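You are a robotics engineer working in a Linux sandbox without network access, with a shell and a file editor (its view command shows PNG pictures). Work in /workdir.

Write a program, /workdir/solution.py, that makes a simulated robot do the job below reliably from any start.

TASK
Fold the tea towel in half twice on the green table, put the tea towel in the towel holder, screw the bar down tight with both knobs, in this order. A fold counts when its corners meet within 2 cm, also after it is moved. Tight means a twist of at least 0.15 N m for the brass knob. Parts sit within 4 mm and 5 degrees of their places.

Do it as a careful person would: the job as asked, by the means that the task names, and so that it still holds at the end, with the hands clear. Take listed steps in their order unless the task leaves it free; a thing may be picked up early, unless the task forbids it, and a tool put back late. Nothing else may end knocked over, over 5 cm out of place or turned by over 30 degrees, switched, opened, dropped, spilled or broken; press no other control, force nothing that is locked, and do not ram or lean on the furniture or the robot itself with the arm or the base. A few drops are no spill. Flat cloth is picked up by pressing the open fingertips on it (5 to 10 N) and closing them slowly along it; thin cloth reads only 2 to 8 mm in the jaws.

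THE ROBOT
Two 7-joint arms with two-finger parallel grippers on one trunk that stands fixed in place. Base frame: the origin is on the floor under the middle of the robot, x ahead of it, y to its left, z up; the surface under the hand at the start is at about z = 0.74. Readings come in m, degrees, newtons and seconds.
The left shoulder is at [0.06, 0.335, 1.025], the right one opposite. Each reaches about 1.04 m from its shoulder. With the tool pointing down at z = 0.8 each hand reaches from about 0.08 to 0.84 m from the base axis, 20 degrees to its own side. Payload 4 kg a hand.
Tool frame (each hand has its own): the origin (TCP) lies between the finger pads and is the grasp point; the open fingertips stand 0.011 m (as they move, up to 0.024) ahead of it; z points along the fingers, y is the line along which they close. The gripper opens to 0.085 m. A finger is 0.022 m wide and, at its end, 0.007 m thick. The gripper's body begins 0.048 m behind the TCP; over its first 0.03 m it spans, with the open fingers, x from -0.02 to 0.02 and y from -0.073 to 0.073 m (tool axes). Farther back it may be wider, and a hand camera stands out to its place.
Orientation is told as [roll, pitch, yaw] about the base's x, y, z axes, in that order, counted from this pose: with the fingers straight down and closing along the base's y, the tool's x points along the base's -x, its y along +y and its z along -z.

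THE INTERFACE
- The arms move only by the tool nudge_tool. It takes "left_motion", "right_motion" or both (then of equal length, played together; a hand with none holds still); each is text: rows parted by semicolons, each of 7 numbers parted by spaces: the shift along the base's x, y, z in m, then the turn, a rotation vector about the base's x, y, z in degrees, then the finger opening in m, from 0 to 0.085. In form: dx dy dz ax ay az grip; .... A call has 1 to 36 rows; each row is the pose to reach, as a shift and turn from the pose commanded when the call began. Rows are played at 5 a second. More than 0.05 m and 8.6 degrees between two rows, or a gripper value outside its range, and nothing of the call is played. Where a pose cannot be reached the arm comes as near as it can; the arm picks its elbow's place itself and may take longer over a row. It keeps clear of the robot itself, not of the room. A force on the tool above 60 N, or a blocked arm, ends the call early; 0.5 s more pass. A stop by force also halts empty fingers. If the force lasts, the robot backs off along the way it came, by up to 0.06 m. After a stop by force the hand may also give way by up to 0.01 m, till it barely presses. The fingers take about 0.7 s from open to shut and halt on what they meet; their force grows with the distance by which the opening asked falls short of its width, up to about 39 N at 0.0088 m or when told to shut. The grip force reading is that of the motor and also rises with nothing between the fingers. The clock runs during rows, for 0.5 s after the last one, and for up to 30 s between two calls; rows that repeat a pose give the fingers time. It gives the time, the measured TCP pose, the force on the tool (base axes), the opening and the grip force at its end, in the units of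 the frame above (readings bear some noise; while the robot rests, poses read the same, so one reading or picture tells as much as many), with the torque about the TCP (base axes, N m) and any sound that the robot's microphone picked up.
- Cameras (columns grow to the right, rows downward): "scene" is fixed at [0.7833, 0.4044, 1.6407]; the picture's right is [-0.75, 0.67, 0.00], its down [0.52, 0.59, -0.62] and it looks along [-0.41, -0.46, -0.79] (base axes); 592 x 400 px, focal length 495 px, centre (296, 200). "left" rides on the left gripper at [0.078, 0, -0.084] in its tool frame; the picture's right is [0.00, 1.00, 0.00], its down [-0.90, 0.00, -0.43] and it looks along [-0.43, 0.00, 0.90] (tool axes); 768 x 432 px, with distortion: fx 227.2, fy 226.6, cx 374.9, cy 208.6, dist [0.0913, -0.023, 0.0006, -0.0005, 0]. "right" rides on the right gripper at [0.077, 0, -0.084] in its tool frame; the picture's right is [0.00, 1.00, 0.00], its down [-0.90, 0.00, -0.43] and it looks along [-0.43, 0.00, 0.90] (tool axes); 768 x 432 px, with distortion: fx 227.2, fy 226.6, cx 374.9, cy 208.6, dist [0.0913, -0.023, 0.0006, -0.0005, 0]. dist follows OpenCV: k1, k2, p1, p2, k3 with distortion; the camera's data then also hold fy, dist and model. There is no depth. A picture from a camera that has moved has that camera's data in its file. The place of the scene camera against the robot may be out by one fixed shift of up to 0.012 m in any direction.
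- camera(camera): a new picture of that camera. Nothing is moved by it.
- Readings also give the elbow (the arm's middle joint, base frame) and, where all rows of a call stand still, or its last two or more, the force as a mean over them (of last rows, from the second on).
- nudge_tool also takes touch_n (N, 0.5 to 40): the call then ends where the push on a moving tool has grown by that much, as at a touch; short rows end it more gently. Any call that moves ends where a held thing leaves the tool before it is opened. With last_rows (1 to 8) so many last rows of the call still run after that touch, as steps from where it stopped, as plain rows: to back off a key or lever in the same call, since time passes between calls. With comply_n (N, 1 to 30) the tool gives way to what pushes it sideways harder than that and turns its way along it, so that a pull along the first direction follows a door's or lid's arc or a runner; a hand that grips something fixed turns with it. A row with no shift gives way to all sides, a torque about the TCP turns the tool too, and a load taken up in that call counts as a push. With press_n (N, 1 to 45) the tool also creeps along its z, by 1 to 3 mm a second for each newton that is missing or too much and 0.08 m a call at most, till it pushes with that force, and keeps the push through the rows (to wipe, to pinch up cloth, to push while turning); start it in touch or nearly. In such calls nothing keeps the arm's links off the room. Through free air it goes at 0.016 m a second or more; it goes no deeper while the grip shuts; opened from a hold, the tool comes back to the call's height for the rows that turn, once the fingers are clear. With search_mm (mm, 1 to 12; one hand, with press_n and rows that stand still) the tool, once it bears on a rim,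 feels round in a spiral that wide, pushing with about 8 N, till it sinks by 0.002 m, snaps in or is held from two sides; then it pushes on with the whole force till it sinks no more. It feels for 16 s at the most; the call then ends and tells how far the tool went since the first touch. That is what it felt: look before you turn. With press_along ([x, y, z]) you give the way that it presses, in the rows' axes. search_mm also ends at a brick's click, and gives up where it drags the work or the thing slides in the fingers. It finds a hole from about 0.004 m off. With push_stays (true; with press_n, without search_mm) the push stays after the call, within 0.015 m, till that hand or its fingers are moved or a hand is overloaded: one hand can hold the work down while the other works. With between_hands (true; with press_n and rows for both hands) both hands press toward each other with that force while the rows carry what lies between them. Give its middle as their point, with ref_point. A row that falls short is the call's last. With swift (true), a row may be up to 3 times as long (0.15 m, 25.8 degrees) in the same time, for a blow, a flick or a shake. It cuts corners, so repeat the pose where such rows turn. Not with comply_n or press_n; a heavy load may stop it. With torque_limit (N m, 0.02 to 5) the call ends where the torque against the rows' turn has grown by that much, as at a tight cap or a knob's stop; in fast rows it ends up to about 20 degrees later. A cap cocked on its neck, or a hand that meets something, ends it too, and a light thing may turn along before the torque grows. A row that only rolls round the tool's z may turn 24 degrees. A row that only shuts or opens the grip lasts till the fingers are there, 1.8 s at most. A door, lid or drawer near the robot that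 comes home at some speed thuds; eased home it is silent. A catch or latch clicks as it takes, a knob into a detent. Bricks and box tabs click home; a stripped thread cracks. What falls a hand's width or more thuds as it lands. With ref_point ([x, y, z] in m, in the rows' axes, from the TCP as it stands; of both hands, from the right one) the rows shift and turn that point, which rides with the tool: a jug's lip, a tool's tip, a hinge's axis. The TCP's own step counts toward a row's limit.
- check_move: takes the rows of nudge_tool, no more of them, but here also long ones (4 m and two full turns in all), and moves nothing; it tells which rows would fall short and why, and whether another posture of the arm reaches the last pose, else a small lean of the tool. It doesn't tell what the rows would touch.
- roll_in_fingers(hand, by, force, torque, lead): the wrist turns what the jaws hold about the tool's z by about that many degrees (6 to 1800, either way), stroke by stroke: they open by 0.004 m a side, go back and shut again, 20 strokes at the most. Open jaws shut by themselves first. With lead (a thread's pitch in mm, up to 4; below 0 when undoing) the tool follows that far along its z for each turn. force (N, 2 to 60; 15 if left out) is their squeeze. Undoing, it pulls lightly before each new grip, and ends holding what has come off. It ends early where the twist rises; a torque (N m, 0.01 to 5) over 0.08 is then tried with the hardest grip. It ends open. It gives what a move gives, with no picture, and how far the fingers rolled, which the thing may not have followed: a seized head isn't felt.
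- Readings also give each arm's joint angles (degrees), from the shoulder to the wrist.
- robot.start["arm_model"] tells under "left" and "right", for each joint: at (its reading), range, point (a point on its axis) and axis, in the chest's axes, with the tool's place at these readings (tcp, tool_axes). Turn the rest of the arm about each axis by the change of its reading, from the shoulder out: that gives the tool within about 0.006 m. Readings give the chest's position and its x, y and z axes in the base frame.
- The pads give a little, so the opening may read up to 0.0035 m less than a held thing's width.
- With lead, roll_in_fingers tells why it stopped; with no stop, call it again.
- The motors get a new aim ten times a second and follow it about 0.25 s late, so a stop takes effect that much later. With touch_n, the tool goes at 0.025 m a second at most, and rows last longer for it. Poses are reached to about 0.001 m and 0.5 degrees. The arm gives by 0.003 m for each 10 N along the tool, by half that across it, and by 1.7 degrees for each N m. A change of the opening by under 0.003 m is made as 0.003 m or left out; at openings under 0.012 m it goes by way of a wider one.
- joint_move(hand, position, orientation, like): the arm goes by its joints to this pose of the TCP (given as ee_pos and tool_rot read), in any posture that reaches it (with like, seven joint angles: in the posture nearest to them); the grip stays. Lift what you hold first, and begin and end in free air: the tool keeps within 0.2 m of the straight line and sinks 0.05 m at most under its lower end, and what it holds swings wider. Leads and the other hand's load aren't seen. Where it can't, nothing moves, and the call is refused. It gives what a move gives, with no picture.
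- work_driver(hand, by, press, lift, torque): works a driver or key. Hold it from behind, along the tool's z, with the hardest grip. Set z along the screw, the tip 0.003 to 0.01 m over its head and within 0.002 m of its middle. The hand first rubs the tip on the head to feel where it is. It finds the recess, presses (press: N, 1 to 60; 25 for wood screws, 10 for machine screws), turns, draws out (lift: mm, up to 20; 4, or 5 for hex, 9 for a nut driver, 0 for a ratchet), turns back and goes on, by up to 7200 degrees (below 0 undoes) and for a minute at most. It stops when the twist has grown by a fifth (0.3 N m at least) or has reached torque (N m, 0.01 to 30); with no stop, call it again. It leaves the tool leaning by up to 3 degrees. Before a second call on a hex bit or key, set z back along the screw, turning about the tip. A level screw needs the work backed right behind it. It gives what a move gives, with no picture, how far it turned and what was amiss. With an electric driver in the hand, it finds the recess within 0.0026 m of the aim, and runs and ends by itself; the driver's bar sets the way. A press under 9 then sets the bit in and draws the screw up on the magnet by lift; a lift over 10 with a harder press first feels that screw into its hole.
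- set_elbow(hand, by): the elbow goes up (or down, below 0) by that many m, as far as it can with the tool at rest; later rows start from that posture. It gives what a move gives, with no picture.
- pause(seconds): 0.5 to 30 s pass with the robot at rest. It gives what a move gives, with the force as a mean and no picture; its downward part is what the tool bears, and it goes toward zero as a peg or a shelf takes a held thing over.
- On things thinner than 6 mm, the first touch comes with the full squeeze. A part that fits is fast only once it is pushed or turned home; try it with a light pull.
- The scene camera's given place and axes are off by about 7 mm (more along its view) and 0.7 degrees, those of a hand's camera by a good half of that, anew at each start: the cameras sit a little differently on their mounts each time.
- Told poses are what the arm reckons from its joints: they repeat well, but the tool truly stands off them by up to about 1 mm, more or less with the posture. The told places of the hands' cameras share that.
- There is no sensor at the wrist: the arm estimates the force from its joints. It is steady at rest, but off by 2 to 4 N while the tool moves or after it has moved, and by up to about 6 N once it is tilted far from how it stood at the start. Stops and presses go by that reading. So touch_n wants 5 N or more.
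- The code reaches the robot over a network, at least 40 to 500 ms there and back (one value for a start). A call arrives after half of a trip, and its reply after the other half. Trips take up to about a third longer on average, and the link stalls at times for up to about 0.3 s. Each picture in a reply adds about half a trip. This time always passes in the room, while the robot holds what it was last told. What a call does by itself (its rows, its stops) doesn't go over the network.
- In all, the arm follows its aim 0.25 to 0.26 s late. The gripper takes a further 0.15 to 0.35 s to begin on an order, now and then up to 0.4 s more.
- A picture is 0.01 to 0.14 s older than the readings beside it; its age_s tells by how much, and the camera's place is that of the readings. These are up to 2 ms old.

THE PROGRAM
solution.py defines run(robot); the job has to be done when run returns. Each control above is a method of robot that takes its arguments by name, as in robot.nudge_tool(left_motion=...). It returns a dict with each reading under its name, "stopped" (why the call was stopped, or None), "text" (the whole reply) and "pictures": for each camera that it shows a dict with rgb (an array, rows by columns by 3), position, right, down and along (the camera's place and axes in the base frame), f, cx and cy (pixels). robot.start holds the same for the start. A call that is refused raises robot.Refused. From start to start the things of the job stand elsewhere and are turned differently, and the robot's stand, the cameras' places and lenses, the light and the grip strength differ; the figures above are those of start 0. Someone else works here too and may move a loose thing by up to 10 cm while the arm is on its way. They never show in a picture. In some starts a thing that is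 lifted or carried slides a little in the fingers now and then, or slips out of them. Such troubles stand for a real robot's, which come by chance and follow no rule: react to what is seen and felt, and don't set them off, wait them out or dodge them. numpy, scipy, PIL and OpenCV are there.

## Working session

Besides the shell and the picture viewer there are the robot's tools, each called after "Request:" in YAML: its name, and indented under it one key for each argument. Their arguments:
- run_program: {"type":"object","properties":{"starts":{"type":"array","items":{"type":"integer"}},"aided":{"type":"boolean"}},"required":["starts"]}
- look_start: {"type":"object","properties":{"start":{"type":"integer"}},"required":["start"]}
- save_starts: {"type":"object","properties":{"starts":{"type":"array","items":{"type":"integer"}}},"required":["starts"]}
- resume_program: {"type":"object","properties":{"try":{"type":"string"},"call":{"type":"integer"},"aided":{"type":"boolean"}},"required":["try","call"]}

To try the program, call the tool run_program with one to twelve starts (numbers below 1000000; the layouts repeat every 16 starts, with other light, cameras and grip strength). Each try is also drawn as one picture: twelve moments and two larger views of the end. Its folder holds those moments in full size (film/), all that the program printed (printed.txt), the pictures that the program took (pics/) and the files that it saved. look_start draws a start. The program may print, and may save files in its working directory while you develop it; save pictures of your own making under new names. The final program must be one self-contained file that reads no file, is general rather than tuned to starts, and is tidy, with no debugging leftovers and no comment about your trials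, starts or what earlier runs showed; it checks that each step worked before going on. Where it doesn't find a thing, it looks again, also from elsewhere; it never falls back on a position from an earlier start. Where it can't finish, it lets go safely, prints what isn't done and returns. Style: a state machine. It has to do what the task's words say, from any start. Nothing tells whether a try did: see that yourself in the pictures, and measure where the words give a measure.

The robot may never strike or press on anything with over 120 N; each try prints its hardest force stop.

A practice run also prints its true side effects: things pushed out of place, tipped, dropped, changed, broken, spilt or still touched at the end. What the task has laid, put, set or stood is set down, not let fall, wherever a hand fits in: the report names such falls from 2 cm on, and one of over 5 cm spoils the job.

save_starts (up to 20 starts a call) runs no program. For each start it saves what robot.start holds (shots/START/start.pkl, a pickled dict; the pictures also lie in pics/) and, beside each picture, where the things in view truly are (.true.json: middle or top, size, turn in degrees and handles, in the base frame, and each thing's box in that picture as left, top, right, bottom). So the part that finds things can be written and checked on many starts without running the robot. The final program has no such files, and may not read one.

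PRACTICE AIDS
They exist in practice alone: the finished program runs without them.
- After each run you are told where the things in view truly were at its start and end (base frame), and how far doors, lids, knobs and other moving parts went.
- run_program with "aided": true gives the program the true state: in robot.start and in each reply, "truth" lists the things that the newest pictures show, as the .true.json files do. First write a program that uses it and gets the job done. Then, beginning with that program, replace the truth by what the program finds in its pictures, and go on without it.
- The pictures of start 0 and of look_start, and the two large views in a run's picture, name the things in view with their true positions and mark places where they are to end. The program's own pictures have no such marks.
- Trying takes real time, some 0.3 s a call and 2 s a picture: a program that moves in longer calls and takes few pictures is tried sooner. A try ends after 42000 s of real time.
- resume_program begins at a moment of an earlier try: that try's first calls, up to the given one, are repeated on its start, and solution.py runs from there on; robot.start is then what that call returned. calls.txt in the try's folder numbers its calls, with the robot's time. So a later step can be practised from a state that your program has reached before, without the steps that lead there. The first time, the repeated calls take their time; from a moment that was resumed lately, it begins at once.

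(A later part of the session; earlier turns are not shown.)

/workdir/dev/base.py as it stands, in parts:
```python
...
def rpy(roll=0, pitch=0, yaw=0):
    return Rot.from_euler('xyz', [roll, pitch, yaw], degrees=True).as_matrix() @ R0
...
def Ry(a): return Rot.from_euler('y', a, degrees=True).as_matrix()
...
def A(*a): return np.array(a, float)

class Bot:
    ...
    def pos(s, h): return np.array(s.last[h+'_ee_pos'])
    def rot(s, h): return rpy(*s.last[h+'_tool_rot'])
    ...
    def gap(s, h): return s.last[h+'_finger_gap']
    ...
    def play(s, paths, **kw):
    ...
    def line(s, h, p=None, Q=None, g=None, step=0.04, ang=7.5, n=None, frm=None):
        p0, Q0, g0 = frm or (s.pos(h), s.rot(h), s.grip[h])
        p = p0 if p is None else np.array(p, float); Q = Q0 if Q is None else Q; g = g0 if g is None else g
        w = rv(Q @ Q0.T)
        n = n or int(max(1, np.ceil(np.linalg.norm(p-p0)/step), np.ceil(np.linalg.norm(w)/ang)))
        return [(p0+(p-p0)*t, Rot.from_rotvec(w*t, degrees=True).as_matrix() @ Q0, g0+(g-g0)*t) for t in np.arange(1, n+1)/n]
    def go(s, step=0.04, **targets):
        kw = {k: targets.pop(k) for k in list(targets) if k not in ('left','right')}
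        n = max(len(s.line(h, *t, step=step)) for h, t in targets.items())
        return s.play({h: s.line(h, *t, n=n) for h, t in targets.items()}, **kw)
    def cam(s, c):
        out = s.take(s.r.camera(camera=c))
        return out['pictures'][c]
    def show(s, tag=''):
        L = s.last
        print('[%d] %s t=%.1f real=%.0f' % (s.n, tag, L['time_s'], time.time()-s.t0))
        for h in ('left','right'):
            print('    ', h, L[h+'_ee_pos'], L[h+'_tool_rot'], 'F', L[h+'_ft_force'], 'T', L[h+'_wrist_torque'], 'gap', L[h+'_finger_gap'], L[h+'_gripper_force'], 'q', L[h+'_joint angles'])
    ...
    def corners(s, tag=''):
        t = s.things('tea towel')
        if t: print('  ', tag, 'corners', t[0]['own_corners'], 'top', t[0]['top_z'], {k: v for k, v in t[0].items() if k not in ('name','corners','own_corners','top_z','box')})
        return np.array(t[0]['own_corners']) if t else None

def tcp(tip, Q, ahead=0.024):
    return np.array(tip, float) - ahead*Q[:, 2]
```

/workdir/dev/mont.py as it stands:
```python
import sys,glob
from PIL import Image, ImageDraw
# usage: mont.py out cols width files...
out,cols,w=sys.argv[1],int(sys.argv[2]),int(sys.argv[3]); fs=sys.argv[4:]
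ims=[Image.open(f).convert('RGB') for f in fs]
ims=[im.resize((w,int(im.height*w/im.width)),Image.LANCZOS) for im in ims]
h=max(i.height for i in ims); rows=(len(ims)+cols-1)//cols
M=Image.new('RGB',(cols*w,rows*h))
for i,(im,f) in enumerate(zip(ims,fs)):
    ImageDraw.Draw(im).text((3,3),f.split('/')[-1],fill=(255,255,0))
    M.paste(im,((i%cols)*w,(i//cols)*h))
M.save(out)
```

Request:
run_program:
  starts: [2]
  aided: true

```text
start 2: the program ran to its end; ended at 31 s after 23 calls; force stops 0; side effects: none; picture: runs/003_start2/film.png
truly, at the start (base frame, m): tea towel middle [0.585, 0.08, 0.741], its own corners [[0.802, -0.074, 0.741], [0.804, 0.237, 0.741], [0.366, 0.238, 0.741], [0.367, -0.077, 0.742]], 99% lying open; green table top [0.675, 0.29, 0.74], turned 90.0 degrees; towel holder top [0.515, -0.265, 0.748], turned -180.0 degrees; holder bar middle [0.543, -0.095, 0.748], turned -180.0 degrees; brass knob middle [0.77, -0.172, 0.749], turned 67.0 degrees; brass knob middle [0.745, -0.125, 0.749], turned 75.0 degrees; towel holder middle [0.515, -0.265, 0.772], turned -180.0 degrees
truly, at the end (base frame, m): tea towel middle [0.663, 0.077, 0.743], its own corners [[0.785, -0.074, 0.741], [0.777, 0.241, 0.741], [0.673, 0.227, 0.76], [0.681, -0.077, 0.744]], 52% lying open; green table top [0.675, 0.29, 0.74], turned 90.0 degrees; towel holder top [0.515, -0.265, 0.748], turned -180.0 degrees; holder bar middle [0.543, -0.095, 0.748], turned -180.0 degrees; brass knob middle [0.77, -0.172, 0.749], turned 67.0 degrees; brass knob middle [0.745, -0.125, 0.749], turned 75.0 degrees; towel holder middle [0.515, -0.265, 0.772], turned -180.0 degrees; yellow t-shirt middle [0.601, 0.53, 0.742], its own corners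 (two of the hem, then the upper outer ends) [[0.369, 0.364, 0.742], [0.369, 0.697, 0.742], [0.716, 0.783, 0.743], [0.716, 0.278, 0.743]], the middle of its top edge [0.804, 0.53, 0.742], 100% lying open
.2167, 0.7655] [-0.5, 0.2, 90.1] F [1.0, -1.3, 7.9] T [0.34, 0.13, -0.05] gap 0.0024 5.0 q [11.6, 34.8, -10.4, 127.2, 18.6, 18.8, 52.1]
     right [0.3815, -0.0445, 0.7662] [-0.6, 0.1, -179.9] F [-1.3, 2.3, 7.9] T [-0.05, -0.22, -0.05] gap 0.004 3.2 q [48.6, 40.1, 10.9, 110.3, -14.6, 30.5, -27.5]
    corners [[0.791, -0.07, 0.741], [0.786, 0.246, 0.741], [0.38, 0.234, 0.741], [0.378, -0.069, 0.741]] top 0.756 {'centre': [0.572, 0.083, 0.741], 'lies_open': 0.96}
[9] lift t=19.6 real=166
     left [0.3775, 0.2168, 0.8134] [-0.4, 0.2, 90.1] F [0.3, -1.2, -0.6] T [0.2, 0.11, -0.32] gap 0.0024 4.9 q [7.6, 27.8, -15.5, 125.2, 15.3, 28.2, 55.0]
     right [0.3809, -0.0461, 0.8131] [-0.4, -0.1, -180.0] F [-1.5, 2.6, 0.0] T [-0.14, -0.22, 0.05] gap 0.0036 2.8 q [50.0, 34.4, 12.9, 108.8, -12.5, 38.0, -29.3]
    corners [[0.782, -0.074, 0.741], [0.778, 0.241, 0.741], [0.385, 0.226, 0.774], [0.388, -0.067, 0.773]] top 0.803 {'centre': [0.565, 0.079, 0.751], 'lies_open': 0.93}
[13] laid t=25.3 real=214
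     left [0.6782, 0.2181, 0.7709] [0.1, -0.2, 90.0] F [0.0, -1.2, 3.9] T [0.25, 0.04, 0.18] gap 0.0024 5.1 q [3.7, 60.0, -15.1, 61.8, 15.2, 60.1, 70.9]
     right [0.6815, -0.0459, 0.7713] [0.2, -0.4, 180.0] F [0.2, 2.6, 0.0] T [-0.04, -0.1, 0.1] gap 0.004 3.6 q [28.4, 67.6, 12.8, 42.1, -12.4, 71.6, -19.4]
    corners [[0.785, -0.074, 0.741], [0.777, 0.241, 0.741], [0.695, 0.227, 0.746], [0.686, -0.071, 0.745]] top 0.765 {'centre': [0.663, 0.077, 0.743], 'lies_open': 0.52}
[17] open t=28.4 real=239
     left [0.6779, 0.2184, 0.7719] [0.0, -0.2, 90.1] F [0.0, 0.8, 2.1] T [0.01, 0.05, 0.16] gap 0.0396 0.0 q [3.6, 59.8, -15.1, 62.1, 15.2, 60.0, 70.8]
     right [0.6809, -0.046, 0.7713] [0.2, -0.4, 179.9] F [0.2, 1.3, -0.2] T [-0.18, 0.16, -0.01] gap 0.0404 0.1 q [28.4, 67.5, 12.8, 42.5, -12.4, 71.4, -19.5]
    corners [[0.785, -0.074, 0.741], [0.777, 0.241, 0.741], [0.673, 0.227, 0.76], [0.681, -0.077, 0.744]] top 0.762 {'centre': [0.663, 0.077, 0.743], 'lies_open': 0.52}
[20] lift t=30.4 real=247
     left [0.6784, 0.2184, 0.8522] [0.0, -0.2, 90.0] F [-0.3, 1.1, -0.3] T [-0.25, -0.08, -0.09] gap 0.0396 0.1 q [3.4, 54.3, -16.1, 58.2, 14.1, 69.3, 71.8]
     right [0.681, -0.046, 0.8515] [0.2, -0.3, 179.9] F [-0.9, 1.2, 0.0] T [-0.2, -0.18, -0.13] gap 0.0404 0.1 q [28.1, 63.1, 12.9, 37.1, -11.6, 81.0, -20.3]
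    corners [[0.785, -0.074, 0.741], [0.777, 0.241, 0.741], [0.673, 0.227, 0.76], [0.681, -0.077, 0.744]] top 0.762 {'centre': [0.663, 0.077, 0.743], 'lies_open': 0.52}
```

```bash
cd /workdir; cut -c1-130 runs/003_start2/printed.txt | head -14; ls runs/003_start2/pics/*.png; python3 dev/mont.py /tmp/m.png 2 768 $(ls runs/003_start2/pics/*_{left,right}.png | sort | tail -n +3)
```

```text
[1] above t=5.4 real=24
     left [0.3779, 0.2187, 0.8639] [0.2, 0.0, 90.0] F [0.8, -1.2, 1.4] T [0.35, 0.13, 0.15] gap 0.0404 0.1 q [4.6, 21.3, -18.4, 12
     right [0.381, -0.046, 0.8637] [0.1, 0.3, 180.0] F [-1.2, 0.0, 2.2] T [0.05, -0.27, 0.0] gap 0.0404 0.1 q [52.6, 29.2, 15.8, 1
[2] low t=7.0 real=31
     left [0.3777, 0.2169, 0.7702] [0.1, -0.1, 90.0] F [-0.5, -0.7, 2.4] T [0.29, 0.11, 0.08] gap 0.0404 0.1 q [11.1, 34.3, -11.2,
     right [0.3808, -0.0459, 0.7699] [0.1, -0.2, 179.8] F [-1.0, 0.6, 0.9] T [-0.09, -0.18, -0.01] gap 0.0404 0.1 q [49.4, 39.8, 1
[5] pressed t=9.0 real=55
     left [0.3781, 0.2176, 0.7642] [0.0, 0.0, 90.0] F [0.1, 0.3, 2.5] T [0.02, 0.09, 0.13] gap 0.0404 0.5 q [11.6, 35.2, -10.5, 12
     right [0.3809, -0.0456, 0.764] [-0.1, -0.1, 179.9] F [-2.7, -1.5, 9.0] T [0.14, -0.18, 0.1] gap 0.0408 0.7 q [49.1, 40.4, 11.
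[6] shut t=17.6 real=146
     left [0.3783, 0.2167, 0.7655] [-0.5, 0.2, 90.1] F [1.0, -1.3, 7.9] T [0.34, 0.13, -0.05] gap 0.0024 5.0 q [11.6, 34.8, -10.4,
     right [0.3815, -0.0445, 0.7662] [-0.6, 0.1, -179.9] F [-1.3, 2.3, 7.9] T [-0.05, -0.22, -0.05] gap 0.004 3.2 q [48.6, 40.1, 1
    corners [[0.791, -0.07, 0.741], [0.786, 0.246, 0.741], [0.38, 0.234, 0.741], [0.378, -0.069, 0.741]] top 0.756 {'centre': [0.5
[9] lift t=19.6 real=166
runs/003_start2/pics/000_left.png
runs/003_start2/pics/000_right.png
runs/003_start2/pics/000_scene.png
runs/003_start2/pics/004_left.png
runs/003_start2/pics/005_right.png
runs/003_start2/pics/009_left.png
runs/003_start2/pics/010_right.png
runs/003_start2/pics/012_left.png
runs/003_start2/pics/013_right.png
runs/003_start2/pics/014_scene.png
runs/003_start2/pics/017_left.png
runs/003_start2/pics/018_right.png
runs/003_start2/pics/019_scene.png
runs/003_start2/pics/021_left.png
runs/003_start2/pics/022_right.png
runs/003_start2/pics/024_left.png
runs/003_start2/pics/025_right.png
runs/003_start2/pics/027_scene.png
```

View /tmp/m.png

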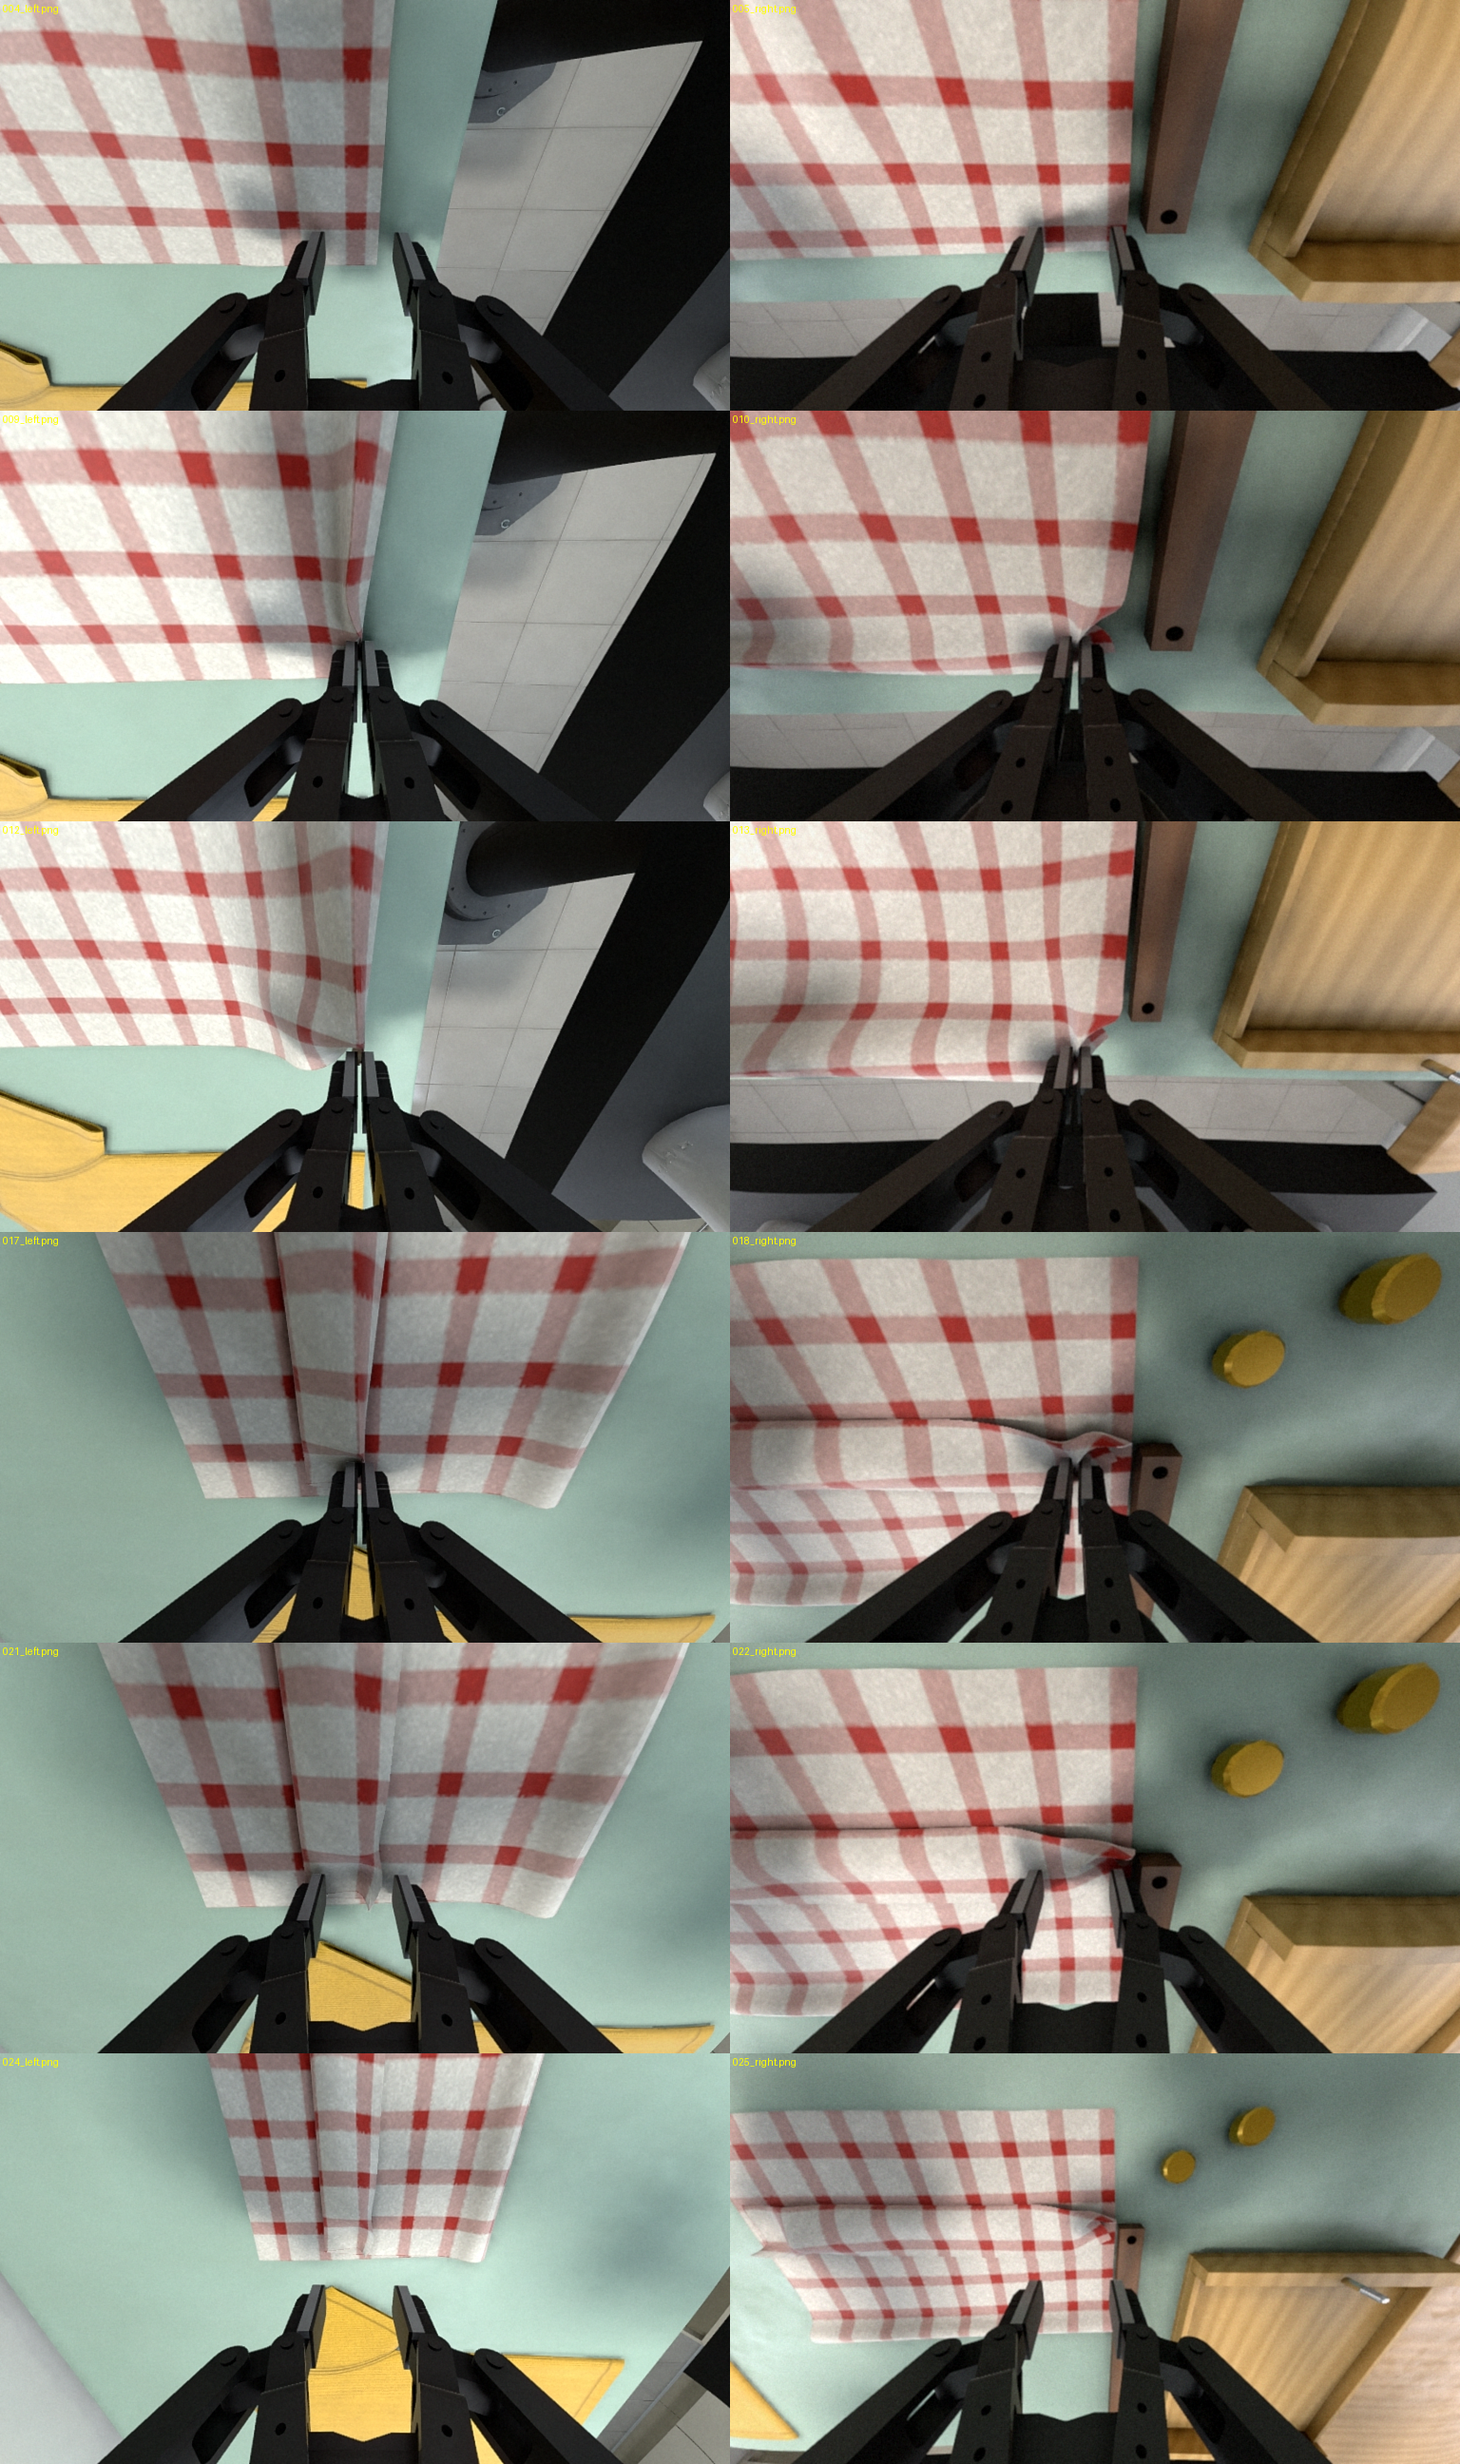

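```bash
cd /workdir/dev && cat >> base.py <<'E'

UP = A(0,0,1)
def unit(v): return np.array(v, float)/np.linalg.norm(v)
def turn(axis, deg): return Rot.from_rotvec(unit(axis)*deg, degrees=True).as_matrix()
def reach(g):
    return 0.0571*np.sqrt(1-((g/2-0.0049)/0.0571)**2) - 0.0329
def variant(robot):
    p = tuple(np.round(robot.start['left_ee_pos'], 2))
    T = {(0.44,0.14,1.07):0,(0.53,0.13,0.99):1,(0.52,0.16,1.04):2,(0.51,0.18,1.01):3,(0.54,0.09,1.01):4,(0.45,0.07,1.07):5,(0.54,0.08,0.99):6,(0.45,0.08,1.04):7,(0.45,0.10,1.08):8,(0.44,0.13,1.05):9}
    return T[min(T, key=lambda k: np.linalg.norm(np.array(k)-robot.start['left_ee_pos']))]
def pinch(b, spec, g=0.04, still=True, press=8, z0=0.742, pics=False, nclose=None):
    """spec: hand -> (point of the inner pad, outward direction, orientation)"""
    hs = list(spec)
    mid = {h: A(*(p[:2]+o[:2]*g/2), z0) for h, (p, o, Q) in spec.items()}
    b.go(**{h: (tcp(mid[h]+UP*0.05, spec[h][2]), spec[h][2], g) for h in hs}); b.show('above')
    b.go(step=0.015, **{h: (tcp(mid[h]+UP*0.001, spec[h][2]), spec[h][2], g) for h in hs})
    b.play({h: b.line(h, n=6) for h in hs}, press_n=press); b.show('pressed')
    n = nclose or int(round(g/0.004))
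    paths = {}
    for h in hs:
        p0, Q0, o = b.pos(h), b.rot(h), spec[h][1]
        paths[h] = [(p0 - (o*(g-gg)/2 if still else 0) - Q0[:,2]*(reach(gg)-reach(g)), Q0, gg) for gg in np.linspace(g, 0, n+1)[1:]]
        paths[h] += paths[h][-1:]*2
    b.play(paths); b.show('shut'); b.corners('shut')
    if pics:
        for h in hs: b.cam(h)
def release(b, hs, out, g=0.03):
    """open so that the lower finger stays, then back out"""
    paths = {}
    for h in hs:
        p0, Q0 = b.pos(h), b.rot(h)
        y = Q0[:,1]*np.sign(Q0[2,1])
        paths[h] = [(p0+y*gg/2, Q0, gg) for gg in np.linspace(b.gap(h), g, 5)[1:]]
        p1 = paths[h][-1][0]
        paths[h] += [(p1, Q0, g)]*2
        paths[h] += [(p1+out*t*0.03+UP*0.012*t, Q0, g) for t in (0.25,0.5,0.75,1)]
        paths[h] += [(p1+out*0.03+UP*(0.012+0.03*t), Q0, g) for t in (1,2)]
    b.play(paths)
E
cat > e3.py <<'E'
def run(robot):
    b = Bot(robot); v = variant(robot)
    d, still, th, g = {1:(0.030,True,30,0.04), 4:(0.020,True,30,0.032), 7:(0.025,False,30,0.036), 9:(0.025,True,10,0.036)}[v]
    print('variant', v, d, still, th, g)
    c = b.corners(); cl, cr = c[2], c[3]
    Q = {'left': rpy(0,0,90), 'right': rpy(0,0,90)}
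    o = A(-1,0,0); ins = 0.018
    b.go(left=(A(0.38,0.22,0.93), Q['left'], g), right=(A(0.38,-0.06,0.93), Q['right'], g))
    pinch(b, {'left': (cl+A(d,-ins,0), o, Q['left']), 'right': (cr+A(d,ins,0), o, Q['right'])}, g=g, still=still, pics=True)
    H = ('left','right')
    y0 = {h: b.pos(h)[1] for h in H}; x0 = {h: b.pos(h)[0] for h in H}
    sh = 0.035
    def P(h, x, z, dy, tilt):
        Qh = Ry(tilt) @ Q[h]
        return (tcp([x, y0[h]+dy, 0.74+z], Qh), Qh, 0)
    paths = {h: [P(h, x0[h]+(0.30-x0[h])*t, 0.2*t, sh*min(1,1.5*t), 0) for t in np.linspace(0,1,13)[1:]] + [P(h, 0.30+0.08*t, 0.2, sh, 0) for t in (0.25,0.5,0.75,1)] for h in H}
    b.play(paths); b.show('top'); b.cam('scene'); b.cam('left'); b.cam('right'); c = b.corners('top')
    far = {'left': c[1]+A(0,-ins,0), 'right': c[0]+A(0,ins,0)}
    paths = {}
    for h in H:
        xe = far[h][0]-d*0.8; ye = far[h][1]-y0[h]
        paths[h] = [P(h, 0.38+(xe-0.38)*(1-(1-t)**1.25), 0.2+(0.008-0.2)*t, sh+(ye-sh)*t, th*t) for t in np.linspace(0,1,17)[1:]]
    b.play(paths); b.show('laid'); b.cam('left'); b.cam('right'); b.corners('laid')
    release(b, H, A(1,0,0)); b.show('released'); b.cam('left'); b.cam('right'); b.cam('scene'); b.corners('released')
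E
cat base.py e3.py > ../solution.py
```

```text
(no output)
```

Request:
run_program:
  starts: [1,4,7,9]
  aided: true

```text
start 1: the program crashed; ended at 18 s after 12 calls; force stops 0; side effects: tea towel is still touched; picture: runs/004_start1/film.png
truly, at the start (base frame, m): tea towel middle [0.585, 0.08, 0.741], its own corners [[0.802, -0.074, 0.741], [0.804, 0.237, 0.741], [0.366, 0.238, 0.741], [0.367, -0.077, 0.742]], 99% lying open; green table top [0.675, 0.29, 0.74], turned 90.0 degrees; towel holder top [0.515, -0.265, 0.748], turned -180.0 degrees; holder bar middle [0.517, -0.117, 0.748], turned 177.0 degrees; brass knob middle [0.743, -0.156, 0.749], turned 117.0 degrees; brass knob middle [0.714, -0.248, 0.749], turned 73.0 degrees; towel holder middle [0.515, -0.265, 0.772], turned -180.0 degrees
truly, at the end (base frame, m): tea towel middle [0.584, 0.083, 0.742], its own corners [[0.797, -0.08, 0.741], [0.803, 0.236, 0.741], [0.375, 0.242, 0.768], [0.364, -0.059, 0.741]], 99% lying open; green table top [0.675, 0.29, 0.74], turned 90.0 degrees; towel holder top [0.515, -0.265, 0.748], turned -180.0 degrees; holder bar middle [0.517, -0.117, 0.748], turned 177.0 degrees; brass knob middle [0.743, -0.156, 0.749], turned 117.0 degrees; brass knob middle [0.714, -0.248, 0.749], turned 73.0 degrees; towel holder middle [0.515, -0.265, 0.772], turned -180.0 degrees; yellow t-shirt middle [0.601, 0.53, 0.742], its own corners (two of the hem, then the upper outer ends) [[0.369, 0.364, 0.742], [0.369, 0.697, 0.742], [0.716, 0.783, 0.743], [0.716, 0.278, 0.743]], the middle of its top edge [0.804, 0.53, 0.742], 100% lying open; filter leaflet middle [0.648, -0.15, 0.533], turned -90.0 degrees
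71, -0.059, 0.8165] [0.0, 0.0, 90.0] F [-0.3, 0.6, 1.0] T [-0.19, -0.05, 0.15] gap 0.0404 0.1 q [-2.6, 66.5, -81.9, 108.7, 69.6, 75.5, 168.2]
[4] pressed t=9.1 real=38
     left [0.3783, 0.2201, 0.7632] [-0.6, 0.0, 90.0] F [-1.9, -1.7, 7.5] T [0.14, -0.6, 0.24] gap 0.0416 1.3 q [14.7, 34.8, -5.7, 127.6, 11.5, 17.5, 59.6]
     right [0.3776, -0.0592, 0.7625] [-0.4, 0.0, 90.0] F [-0.4, -0.3, 7.7] T [-0.07, -0.29, 0.01] gap 0.0412 0.7 q [-1.0, 70.7, -76.1, 110.8, 76.4, 70.8, 164.8]
[5] shut t=12.4 real=74
     left [0.3961, 0.2187, 0.7657] [-0.5, 0.1, 89.8] F [-3.5, -1.9, 9.7] T [0.12, -0.18, 0.02] gap 0.002 3.9 q [13.0, 35.4, -6.9, 124.2, 11.5, 20.4, 60.9]
     right [0.3964, -0.0576, 0.7645] [0.0, -0.1, 90.3] F [-1.9, 1.9, 7.2] T [-0.01, -0.1, 0.01] gap 0.0 1.0 q [-1.8, 71.1, -76.1, 107.4, 75.2, 71.6, 169.4]
   shut corners [[0.799, -0.079, 0.741], [0.802, 0.236, 0.741], [0.392, 0.229, 0.74], [0.386, -0.071, 0.741]] top 0.755 {'centre': [0.585, 0.079, 0.741], 'lies_open': 0.97}
   STOP stopped in row 3 (right hand): the held thing left the tool; the commanded pose is now the measured one
[8] top t=15.3 real=104
     left [0.378, 0.2304, 0.7977] [0.1, -0.1, 90.3] F [-1.4, -0.2, 0.7] T [0.01, -0.18, 0.04] gap 0.0016 2.8 q [10.5, 29.5, -8.9, 126.2, 10.5, 25.1, 62.0]
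     right [0.3783, -0.0495, 0.7993] [0.0, 0.0, 89.7] F [0.3, 0.5, 1.4] T [-0.06, 0.11, 0.02] gap 0.0 0.1 q [-0.6, 67.1, -78.9, 108.1, 70.8, 73.1, 167.3]
   top corners [[0.797, -0.08, 0.741], [0.803, 0.236, 0.741], [0.375, 0.242, 0.768], [0.364, -0.059, 0.741]] top 0.777 {'centre': [0.584, 0.083, 0.742], 'lies_open': 0.99}
Traceback (most recent call last):
  File "solution.py", line 132, in run
    b.play(paths); b.show('laid'); b.cam('left'); b.cam('right'); b.corners('laid')
    ~~~~~~^^^^^^^
  File "solution.py", line 39, in play
    out = s.take(s.r.nudge_tool(**{h+'_motion': s.rows(h, v[i:i+36]) for h, v in paths.items()}, **kw))
                 ~~~~~~~~~~~~~~^^^^^^^^^^^^^^^^^^^^^^^^^^^^^^^^^^^^^^^^^^^^^^^^^^^^^^^^^^^^^^^^^^^^^^^
Refused: row 1 steps farther than a row can; nothing moved

start 4: the program crashed; ended at 15 s after 12 calls; force stops 0; side effects: none; picture: runs/004_start4/film.png
truly, at the start (base frame, m): tea towel middle [0.585, 0.08, 0.741], its own corners [[0.802, -0.074, 0.741], [0.804, 0.237, 0.741], [0.366, 0.238, 0.741], [0.367, -0.077, 0.742]], 99% lying open; green table top [0.675, 0.29, 0.74], turned 90.0 degrees; towel holder top [0.515, -0.265, 0.748], turned -180.0 degrees; holder bar middle [0.514, -0.119, 0.748], turned -178.0 degrees; brass knob middle [0.726, -0.111, 0.749], turned 80.0 degrees; brass knob middle [0.754, -0.249, 0.749], turned 66.0 degrees; towel holder middle [0.515, -0.265, 0.772], turned -180.0 degrees
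truly, at the end (base frame, m): tea towel middle [0.582, 0.08, 0.741], its own corners [[0.799, -0.076, 0.741], [0.8, 0.238, 0.741], [0.368, 0.237, 0.741], [0.366, -0.076, 0.742]], 98% lying open; green table top [0.675, 0.29, 0.74], turned 90.0 degrees; towel holder top [0.515, -0.265, 0.748], turned -180.0 degrees; holder bar middle [0.514, -0.119, 0.748], turned -178.0 degrees; brass knob middle [0.726, -0.111, 0.749], turned 80.0 degrees; brass knob middle [0.754, -0.249, 0.749], turned 66.0 degrees; towel holder middle [0.515, -0.265, 0.772], turned -180.0 degrees; yellow t-shirt middle [0.601, 0.53, 0.742], its own corners (two of the hem, then the upper outer ends) [[0.369, 0.364, 0.742], [0.369, 0.697, 0.742], [0.716, 0.783, 0.743], [0.716, 0.278, 0.743]], the middle of its top edge [0.804, 0.53, 0.742], 100% lying open; filter leaflet middle [0.648, -0.15, 0.533], turned -90.0 degrees
ht [0.3709, -0.0592, 0.8165] [-0.2, 0.0, 90.1] F [2.3, -0.2, -0.8] T [0.09, 0.28, -0.05] gap 0.0316 0.0 q [-2.3, 66.2, -82.1, 109.7, 69.8, 75.3, 167.0]
[4] pressed t=8.4 real=36
     left [0.3715, 0.2188, 0.7643] [-0.4, -0.1, 90.1] F [0.5, 0.1, 7.9] T [-0.04, -0.16, 0.08] gap 0.0325 1.3 q [15.5, 34.3, -5.5, 128.4, 11.2, 17.5, 59.2]
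     right [0.3719, -0.0595, 0.7644] [-0.5, 0.0, 90.1] F [0.8, -0.3, 7.1] T [-0.04, 0.01, -0.05] gap 0.032 0.4 q [-0.8, 70.4, -76.4, 111.8, 76.4, 70.8, 163.8]
[5] shut t=11.2 real=61
     left [0.3856, 0.2193, 0.7653] [-0.2, 0.0, 90.0] F [-0.1, 0.1, 9.1] T [0.05, 0.16, 0.13] gap 0.0 26.0 q [14.0, 34.9, -6.3, 125.9, 11.2, 19.5, 60.2]
     right [0.3863, -0.0588, 0.7654] [0.2, -0.1, 90.3] F [-1.6, -1.2, 5.2] T [0.19, -0.09, -0.17] gap 0.0 25.9 q [-1.6, 70.8, -76.4, 109.0, 75.3, 71.4, 167.7]
   shut corners [[0.799, -0.076, 0.741], [0.8, 0.238, 0.741], [0.374, 0.237, 0.741], [0.372, -0.077, 0.741]] top 0.75 {'centre': [0.583, 0.08, 0.741], 'lies_open': 0.97}
   STOP stopped in row 3 (left hand): the held thing left the tool; the commanded pose is now the measured one
[8] top t=13.3 real=81
     left [0.3695, 0.23, 0.7979] [-0.1, -0.1, 90.0] F [1.1, 0.5, -0.9] T [0.0, 0.07, 0.17] gap 0.0 26.1 q [11.3, 28.7, -8.6, 127.9, 10.4, 24.0, 61.7]
     right [0.3702, -0.0496, 0.7984] [0.1, -0.1, 89.8] F [0.1, -0.8, 0.0] T [0.11, -0.11, -0.04] gap 0.0 26.5 q [-0.4, 67.1, -79.1, 109.3, 71.1, 72.9, 166.0]
   top corners [[0.799, -0.076, 0.741], [0.8, 0.238, 0.741], [0.368, 0.237, 0.741], [0.366, -0.076, 0.742]] top 0.75 {'centre': [0.582, 0.08, 0.741], 'lies_open': 0.98}
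Traceback (most recent call last):
  File "solution.py", line 132, in run
    b.play(paths); b.show('laid'); b.cam('left'); b.cam('right'); b.corners('laid')
    ~~~~~~^^^^^^^
  File "solution.py", line 39, in play
    out = s.take(s.r.nudge_tool(**{h+'_motion': s.rows(h, v[i:i+36]) for h, v in paths.items()}, **kw))
                 ~~~~~~~~~~~~~~^^^^^^^^^^^^^^^^^^^^^^^^^^^^^^^^^^^^^^^^^^^^^^^^^^^^^^^^^^^^^^^^^^^^^^^
Refused: row 1 steps farther than a row can; nothing moved

start 7: the program crashed; ended at 17 s after 12 calls; force stops 0; side effects: none; picture: runs/004_start7/film.png
truly, at the start (base frame, m): tea towel middle [0.585, 0.08, 0.741], its own corners [[0.802, -0.074, 0.741], [0.804, 0.237, 0.741], [0.366, 0.238, 0.741], [0.367, -0.077, 0.742]], 99% lying open; green table top [0.675, 0.29, 0.74], turned 90.0 degrees; towel holder top [0.515, -0.265, 0.748], turned -180.0 degrees; holder bar middle [0.5, -0.105, 0.748], turned -176.0 degrees; brass knob middle [0.695, -0.098, 0.749], turned 69.0 degrees; brass knob middle [0.712, -0.163, 0.749], turned 119.0 degrees; towel holder middle [0.515, -0.265, 0.772], turned -180.0 degrees
truly, at the end (base frame, m): tea towel middle [0.575, 0.081, 0.741], its own corners [[0.793, -0.074, 0.741], [0.792, 0.24, 0.741], [0.359, 0.238, 0.741], [0.359, -0.076, 0.741]], 100% lying open; green table top [0.675, 0.29, 0.74], turned 90.0 degrees; towel holder top [0.515, -0.265, 0.748], turned -180.0 degrees; holder bar middle [0.5, -0.105, 0.748], turned -176.0 degrees; brass knob middle [0.695, -0.098, 0.749], turned 69.0 degrees; brass knob middle [0.712, -0.163, 0.749], turned 119.0 degrees; towel holder middle [0.515, -0.265, 0.772], turned -180.0 degrees; yellow t-shirt middle [0.601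, 0.53, 0.742], its own corners (two of the hem, then the upper outer ends) [[0.369, 0.364, 0.742], [0.369, 0.697, 0.742], [0.716, 0.783, 0.743], [0.716, 0.278, 0.743]], the middle of its top edge [0.804, 0.53, 0.742], 100% lying open
ht [0.3742, -0.0598, 0.8156] [-0.1, 0.0, 89.8] F [0.0, -0.9, 0.6] T [0.1, 0.09, 0.0] gap 0.036 0.0 q [-2.4, 66.3, -81.8, 109.3, 69.8, 75.3, 167.3]
[4] pressed t=7.9 real=34
     left [0.3743, 0.2198, 0.7641] [-0.4, 0.0, 90.0] F [0.1, 1.6, 7.8] T [-0.18, -0.01, 0.06] gap 0.0369 0.2 q [17.8, 34.2, -1.8, 128.2, 3.8, 17.3, 67.1]
     right [0.3753, -0.0586, 0.7638] [-0.7, 0.0, 89.8] F [-0.1, -1.6, 8.4] T [-0.09, -0.19, 0.13] gap 0.0363 1.2 q [-0.7, 70.4, -76.1, 111.3, 76.5, 70.8, 163.9]
[5] shut t=13.6 real=89
     left [0.3741, 0.2196, 0.7656] [-0.2, -0.3, 89.8] F [0.1, 0.7, 6.4] T [-0.15, 0.28, -0.08] gap 0.0 25.2 q [18.4, 34.0, -1.5, 127.9, 4.0, 18.0, 66.7]
     right [0.3747, -0.0578, 0.7654] [-0.3, -0.1, 90.1] F [0.4, -2.2, 8.5] T [0.19, -0.05, -0.05] gap 0.0 25.1 q [-0.9, 70.3, -76.3, 111.0, 76.0, 70.8, 164.6]
   shut corners [[0.793, -0.074, 0.741], [0.792, 0.24, 0.741], [0.366, 0.237, 0.74], [0.361, -0.075, 0.741]] top 0.746 {'centre': [0.576, 0.081, 0.741], 'lies_open': 0.99}
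   STOP stopped in row 3 (left hand): the held thing left the tool; the commanded pose is now the measured one
[8] top t=15.4 real=107
     left [0.3596, 0.23, 0.7998] [-0.1, 0.2, 90.3] F [0.4, -0.2, -0.4] T [0.05, 0.0, -0.16] gap 0.0 24.6 q [15.4, 27.3, -3.4, 129.8, 3.6, 22.8, 67.9]
     right [0.3595, -0.0483, 0.7991] [0.1, 0.1, 90.2] F [1.0, -0.7, -0.3] T [-0.07, 0.12, -0.21] gap 0.0 24.7 q [0.4, 66.7, -79.3, 110.5, 70.9, 72.7, 164.5]
   top corners [[0.793, -0.074, 0.741], [0.792, 0.24, 0.741], [0.359, 0.238, 0.741], [0.359, -0.076, 0.741]] top 0.746 {'centre': [0.575, 0.081, 0.741], 'lies_open': 1.0}
Traceback (most recent call last):
  File "solution.py", line 132, in run
    b.play(paths); b.show('laid'); b.cam('left'); b.cam('right'); b.corners('laid')
    ~~~~~~^^^^^^^
  File "solution.py", line 39, in play
    out = s.take(s.r.nudge_tool(**{h+'_motion': s.rows(h, v[i:i+36]) for h, v in paths.items()}, **kw))
                 ~~~~~~~~~~~~~~^^^^^^^^^^^^^^^^^^^^^^^^^^^^^^^^^^^^^^^^^^^^^^^^^^^^^^^^^^^^^^^^^^^^^^^
Refused: row 1 steps farther than a row can; nothing moved

start 9: the program crashed; ended at 12 s after 12 calls; force stops 0; side effects: none; picture: runs/004_start9/film.png
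truly, at the start (base frame, m): tea towel middle [0.585, 0.08, 0.741], its own corners [[0.802, -0.074, 0.741], [0.804, 0.237, 0.741], [0.366, 0.238, 0.741], [0.367, -0.077, 0.742]], 99% lying open; green table top [0.675, 0.29, 0.74], turned 90.0 degrees; towel holder top [0.515, -0.265, 0.748], turned -180.0 degrees; holder bar middle [0.51, -0.115, 0.748], turned 176.0 degrees; brass knob middle [0.697, -0.125, 0.749], turned 91.0 degrees; brass knob middle [0.704, -0.26, 0.749], turned 120.0 degrees; towel holder middle [0.515, -0.265, 0.772], turned -180.0 degrees
truly, at the end (base frame, m): tea towel middle [0.584, 0.08, 0.741], its own corners [[0.8, -0.076, 0.741], [0.802, 0.237, 0.741], [0.369, 0.239, 0.741], [0.366, -0.074, 0.742]], 99% lying open; green table top [0.675, 0.29, 0.74], turned 90.0 degrees; towel holder top [0.515, -0.265, 0.748], turned -180.0 degrees; holder bar middle [0.51, -0.115, 0.748], turned 176.0 degrees; brass knob middle [0.697, -0.125, 0.749], turned 91.0 degrees; brass knob middle [0.704, -0.26, 0.749], turned 120.0 degrees; towel holder middle [0.515, -0.265, 0.772], turned -180.0 degrees; yellow t-shirt middle [0.601, 0.53, 0.742], its own corners (two of the hem, then the upper outer ends) [[0.369, 0.364, 0.742], [0.369, 0.697, 0.742], [0.716, 0.783, 0.743], [0.716, 0.278, 0.743]], the middle of its top edge [0.804, 0.53, 0.742], 100% lying open
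right [0.3741, -0.06, 0.8163] [0.1, -0.2, 90.0] F [-0.4, 0.4, 2.0] T [-0.14, -0.18, -0.05] gap 0.0364 0.1 q [63.3, 35.5, 33.1, 111.9, -29.3, 41.0, -102.5]
[4] pressed t=7.7 real=32
     left [0.3739, 0.2205, 0.7641] [-0.5, -0.2, 90.4] F [0.8, 1.4, 8.2] T [-0.19, -0.09, 0.1] gap 0.0359 0.7 q [15.2, 34.4, -5.5, 128.2, 11.6, 17.5, 58.8]
     right [0.3748, -0.059, 0.7642] [-0.3, -0.3, 89.9] F [0.6, -0.5, 7.9] T [-0.18, -0.17, 0.05] gap 0.0372 0.9 q [59.7, 41.4, 27.8, 113.6, -34.7, 32.9, -98.1]
[5] shut t=10.4 real=61
     left [0.3906, 0.22, 0.7653] [-0.4, 0.0, 90.0] F [-1.2, 0.8, 8.2] T [-0.19, 0.12, 0.0] gap 0.0 0.5 q [13.4, 35.1, -6.6, 125.2, 11.7, 19.8, 60.2]
     right [0.391, -0.0582, 0.7655] [0.0, -0.4, 90.2] F [-1.7, 0.0, 7.8] T [-0.06, -0.13, 0.08] gap 0.0 1.3 q [58.1, 42.3, 28.1, 110.9, -34.0, 35.0, -97.5]
   shut corners [[0.8, -0.076, 0.741], [0.802, 0.237, 0.741], [0.375, 0.235, 0.741], [0.37, -0.075, 0.742]] top 0.751 {'centre': [0.585, 0.08, 0.741], 'lies_open': 0.99}
   STOP stopped in row 3 (left hand): the held thing left the tool; the commanded pose is now the measured one
[8] top t=11.8 real=75
     left [0.374, 0.2308, 0.7996] [0.1, -0.2, 90.0] F [0.4, 0.0, 0.2] T [-0.07, -0.01, -0.08] gap 0.0 0.0 q [10.5, 28.9, -9.1, 126.9, 10.7, 25.1, 61.8]
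     right [0.3742, -0.0493, 0.7997] [0.1, 0.3, 89.7] F [0.6, -0.3, 1.3] T [-0.05, -0.06, -0.07] gap 0.0 0.1 q [63.7, 38.3, 32.1, 110.8, -30.6, 39.9, -103.3]
   top corners [[0.8, -0.076, 0.741], [0.802, 0.237, 0.741], [0.369, 0.239, 0.741], [0.366, -0.074, 0.742]] top 0.751 {'centre': [0.584, 0.08, 0.741], 'lies_open': 0.99}
Traceback (most recent call last):
  File "solution.py", line 132, in run
    b.play(paths); b.show('laid'); b.cam('left'); b.cam('right'); b.corners('laid')
    ~~~~~~^^^^^^^
  File "solution.py", line 39, in play
    out = s.take(s.r.nudge_tool(**{h+'_motion': s.rows(h, v[i:i+36]) for h, v in paths.items()}, **kw))
                 ~~~~~~~~~~~~~~^^^^^^^^^^^^^^^^^^^^^^^^^^^^^^^^^^^^^^^^^^^^^^^^^^^^^^^^^^^^^^^^^^^^^^^
Refused: row 1 steps farther than a row can; nothing moved
```

```bash
cd /workdir; ls runs
```

```text
002_start0
003_start2
004_start1
004_start4
004_start7
004_start9
```

```bash
cd /workdir && cat > dev/crop.py <<'E'
import sys
from PIL import Image, ImageDraw
# usage: crop.py out cols scale l t r b files...
out,cols,sc=sys.argv[1],int(sys.argv[2]),float(sys.argv[3]); box=tuple(map(int,sys.argv[4:8])); fs=sys.argv[8:]
ims=[Image.open(f).convert('RGB').crop(box) for f in fs]
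w,h=int(ims[0].width*sc),int(ims[0].height*sc); rows=(len(ims)+cols-1)//cols
M=Image.new('RGB',(cols*w,rows*h))
for i,(im,f) in enumerate(zip(ims,fs)):
    im=im.resize((w,h),Image.LANCZOS)
    ImageDraw.Draw(im).text((3,3),'/'.join(f.split('/')[-3::2]),fill=(0,0,255))
    M.paste(im,((i%cols)*w,(i//cols)*h))
M.save(out)
E
python3 dev/crop.py /tmp/m.png 4 2 280 140 480 330 runs/004_start{1,4,7,9}/pics/007_left.png runs/004_start{1,4,7,9}/pics/008_right.png
```

```text
Traceback (most recent call last):
  File "/workdir/dev/crop.py", line 5, in <module>
    ims=[Image.open(f).convert('RGB').crop(box) for f in fs]
         ~~~~~~~~~~^^^
FileNotFoundError: [Errno 2] No such file or directory: 'runs/004_start1/pics/007_left.png'
```

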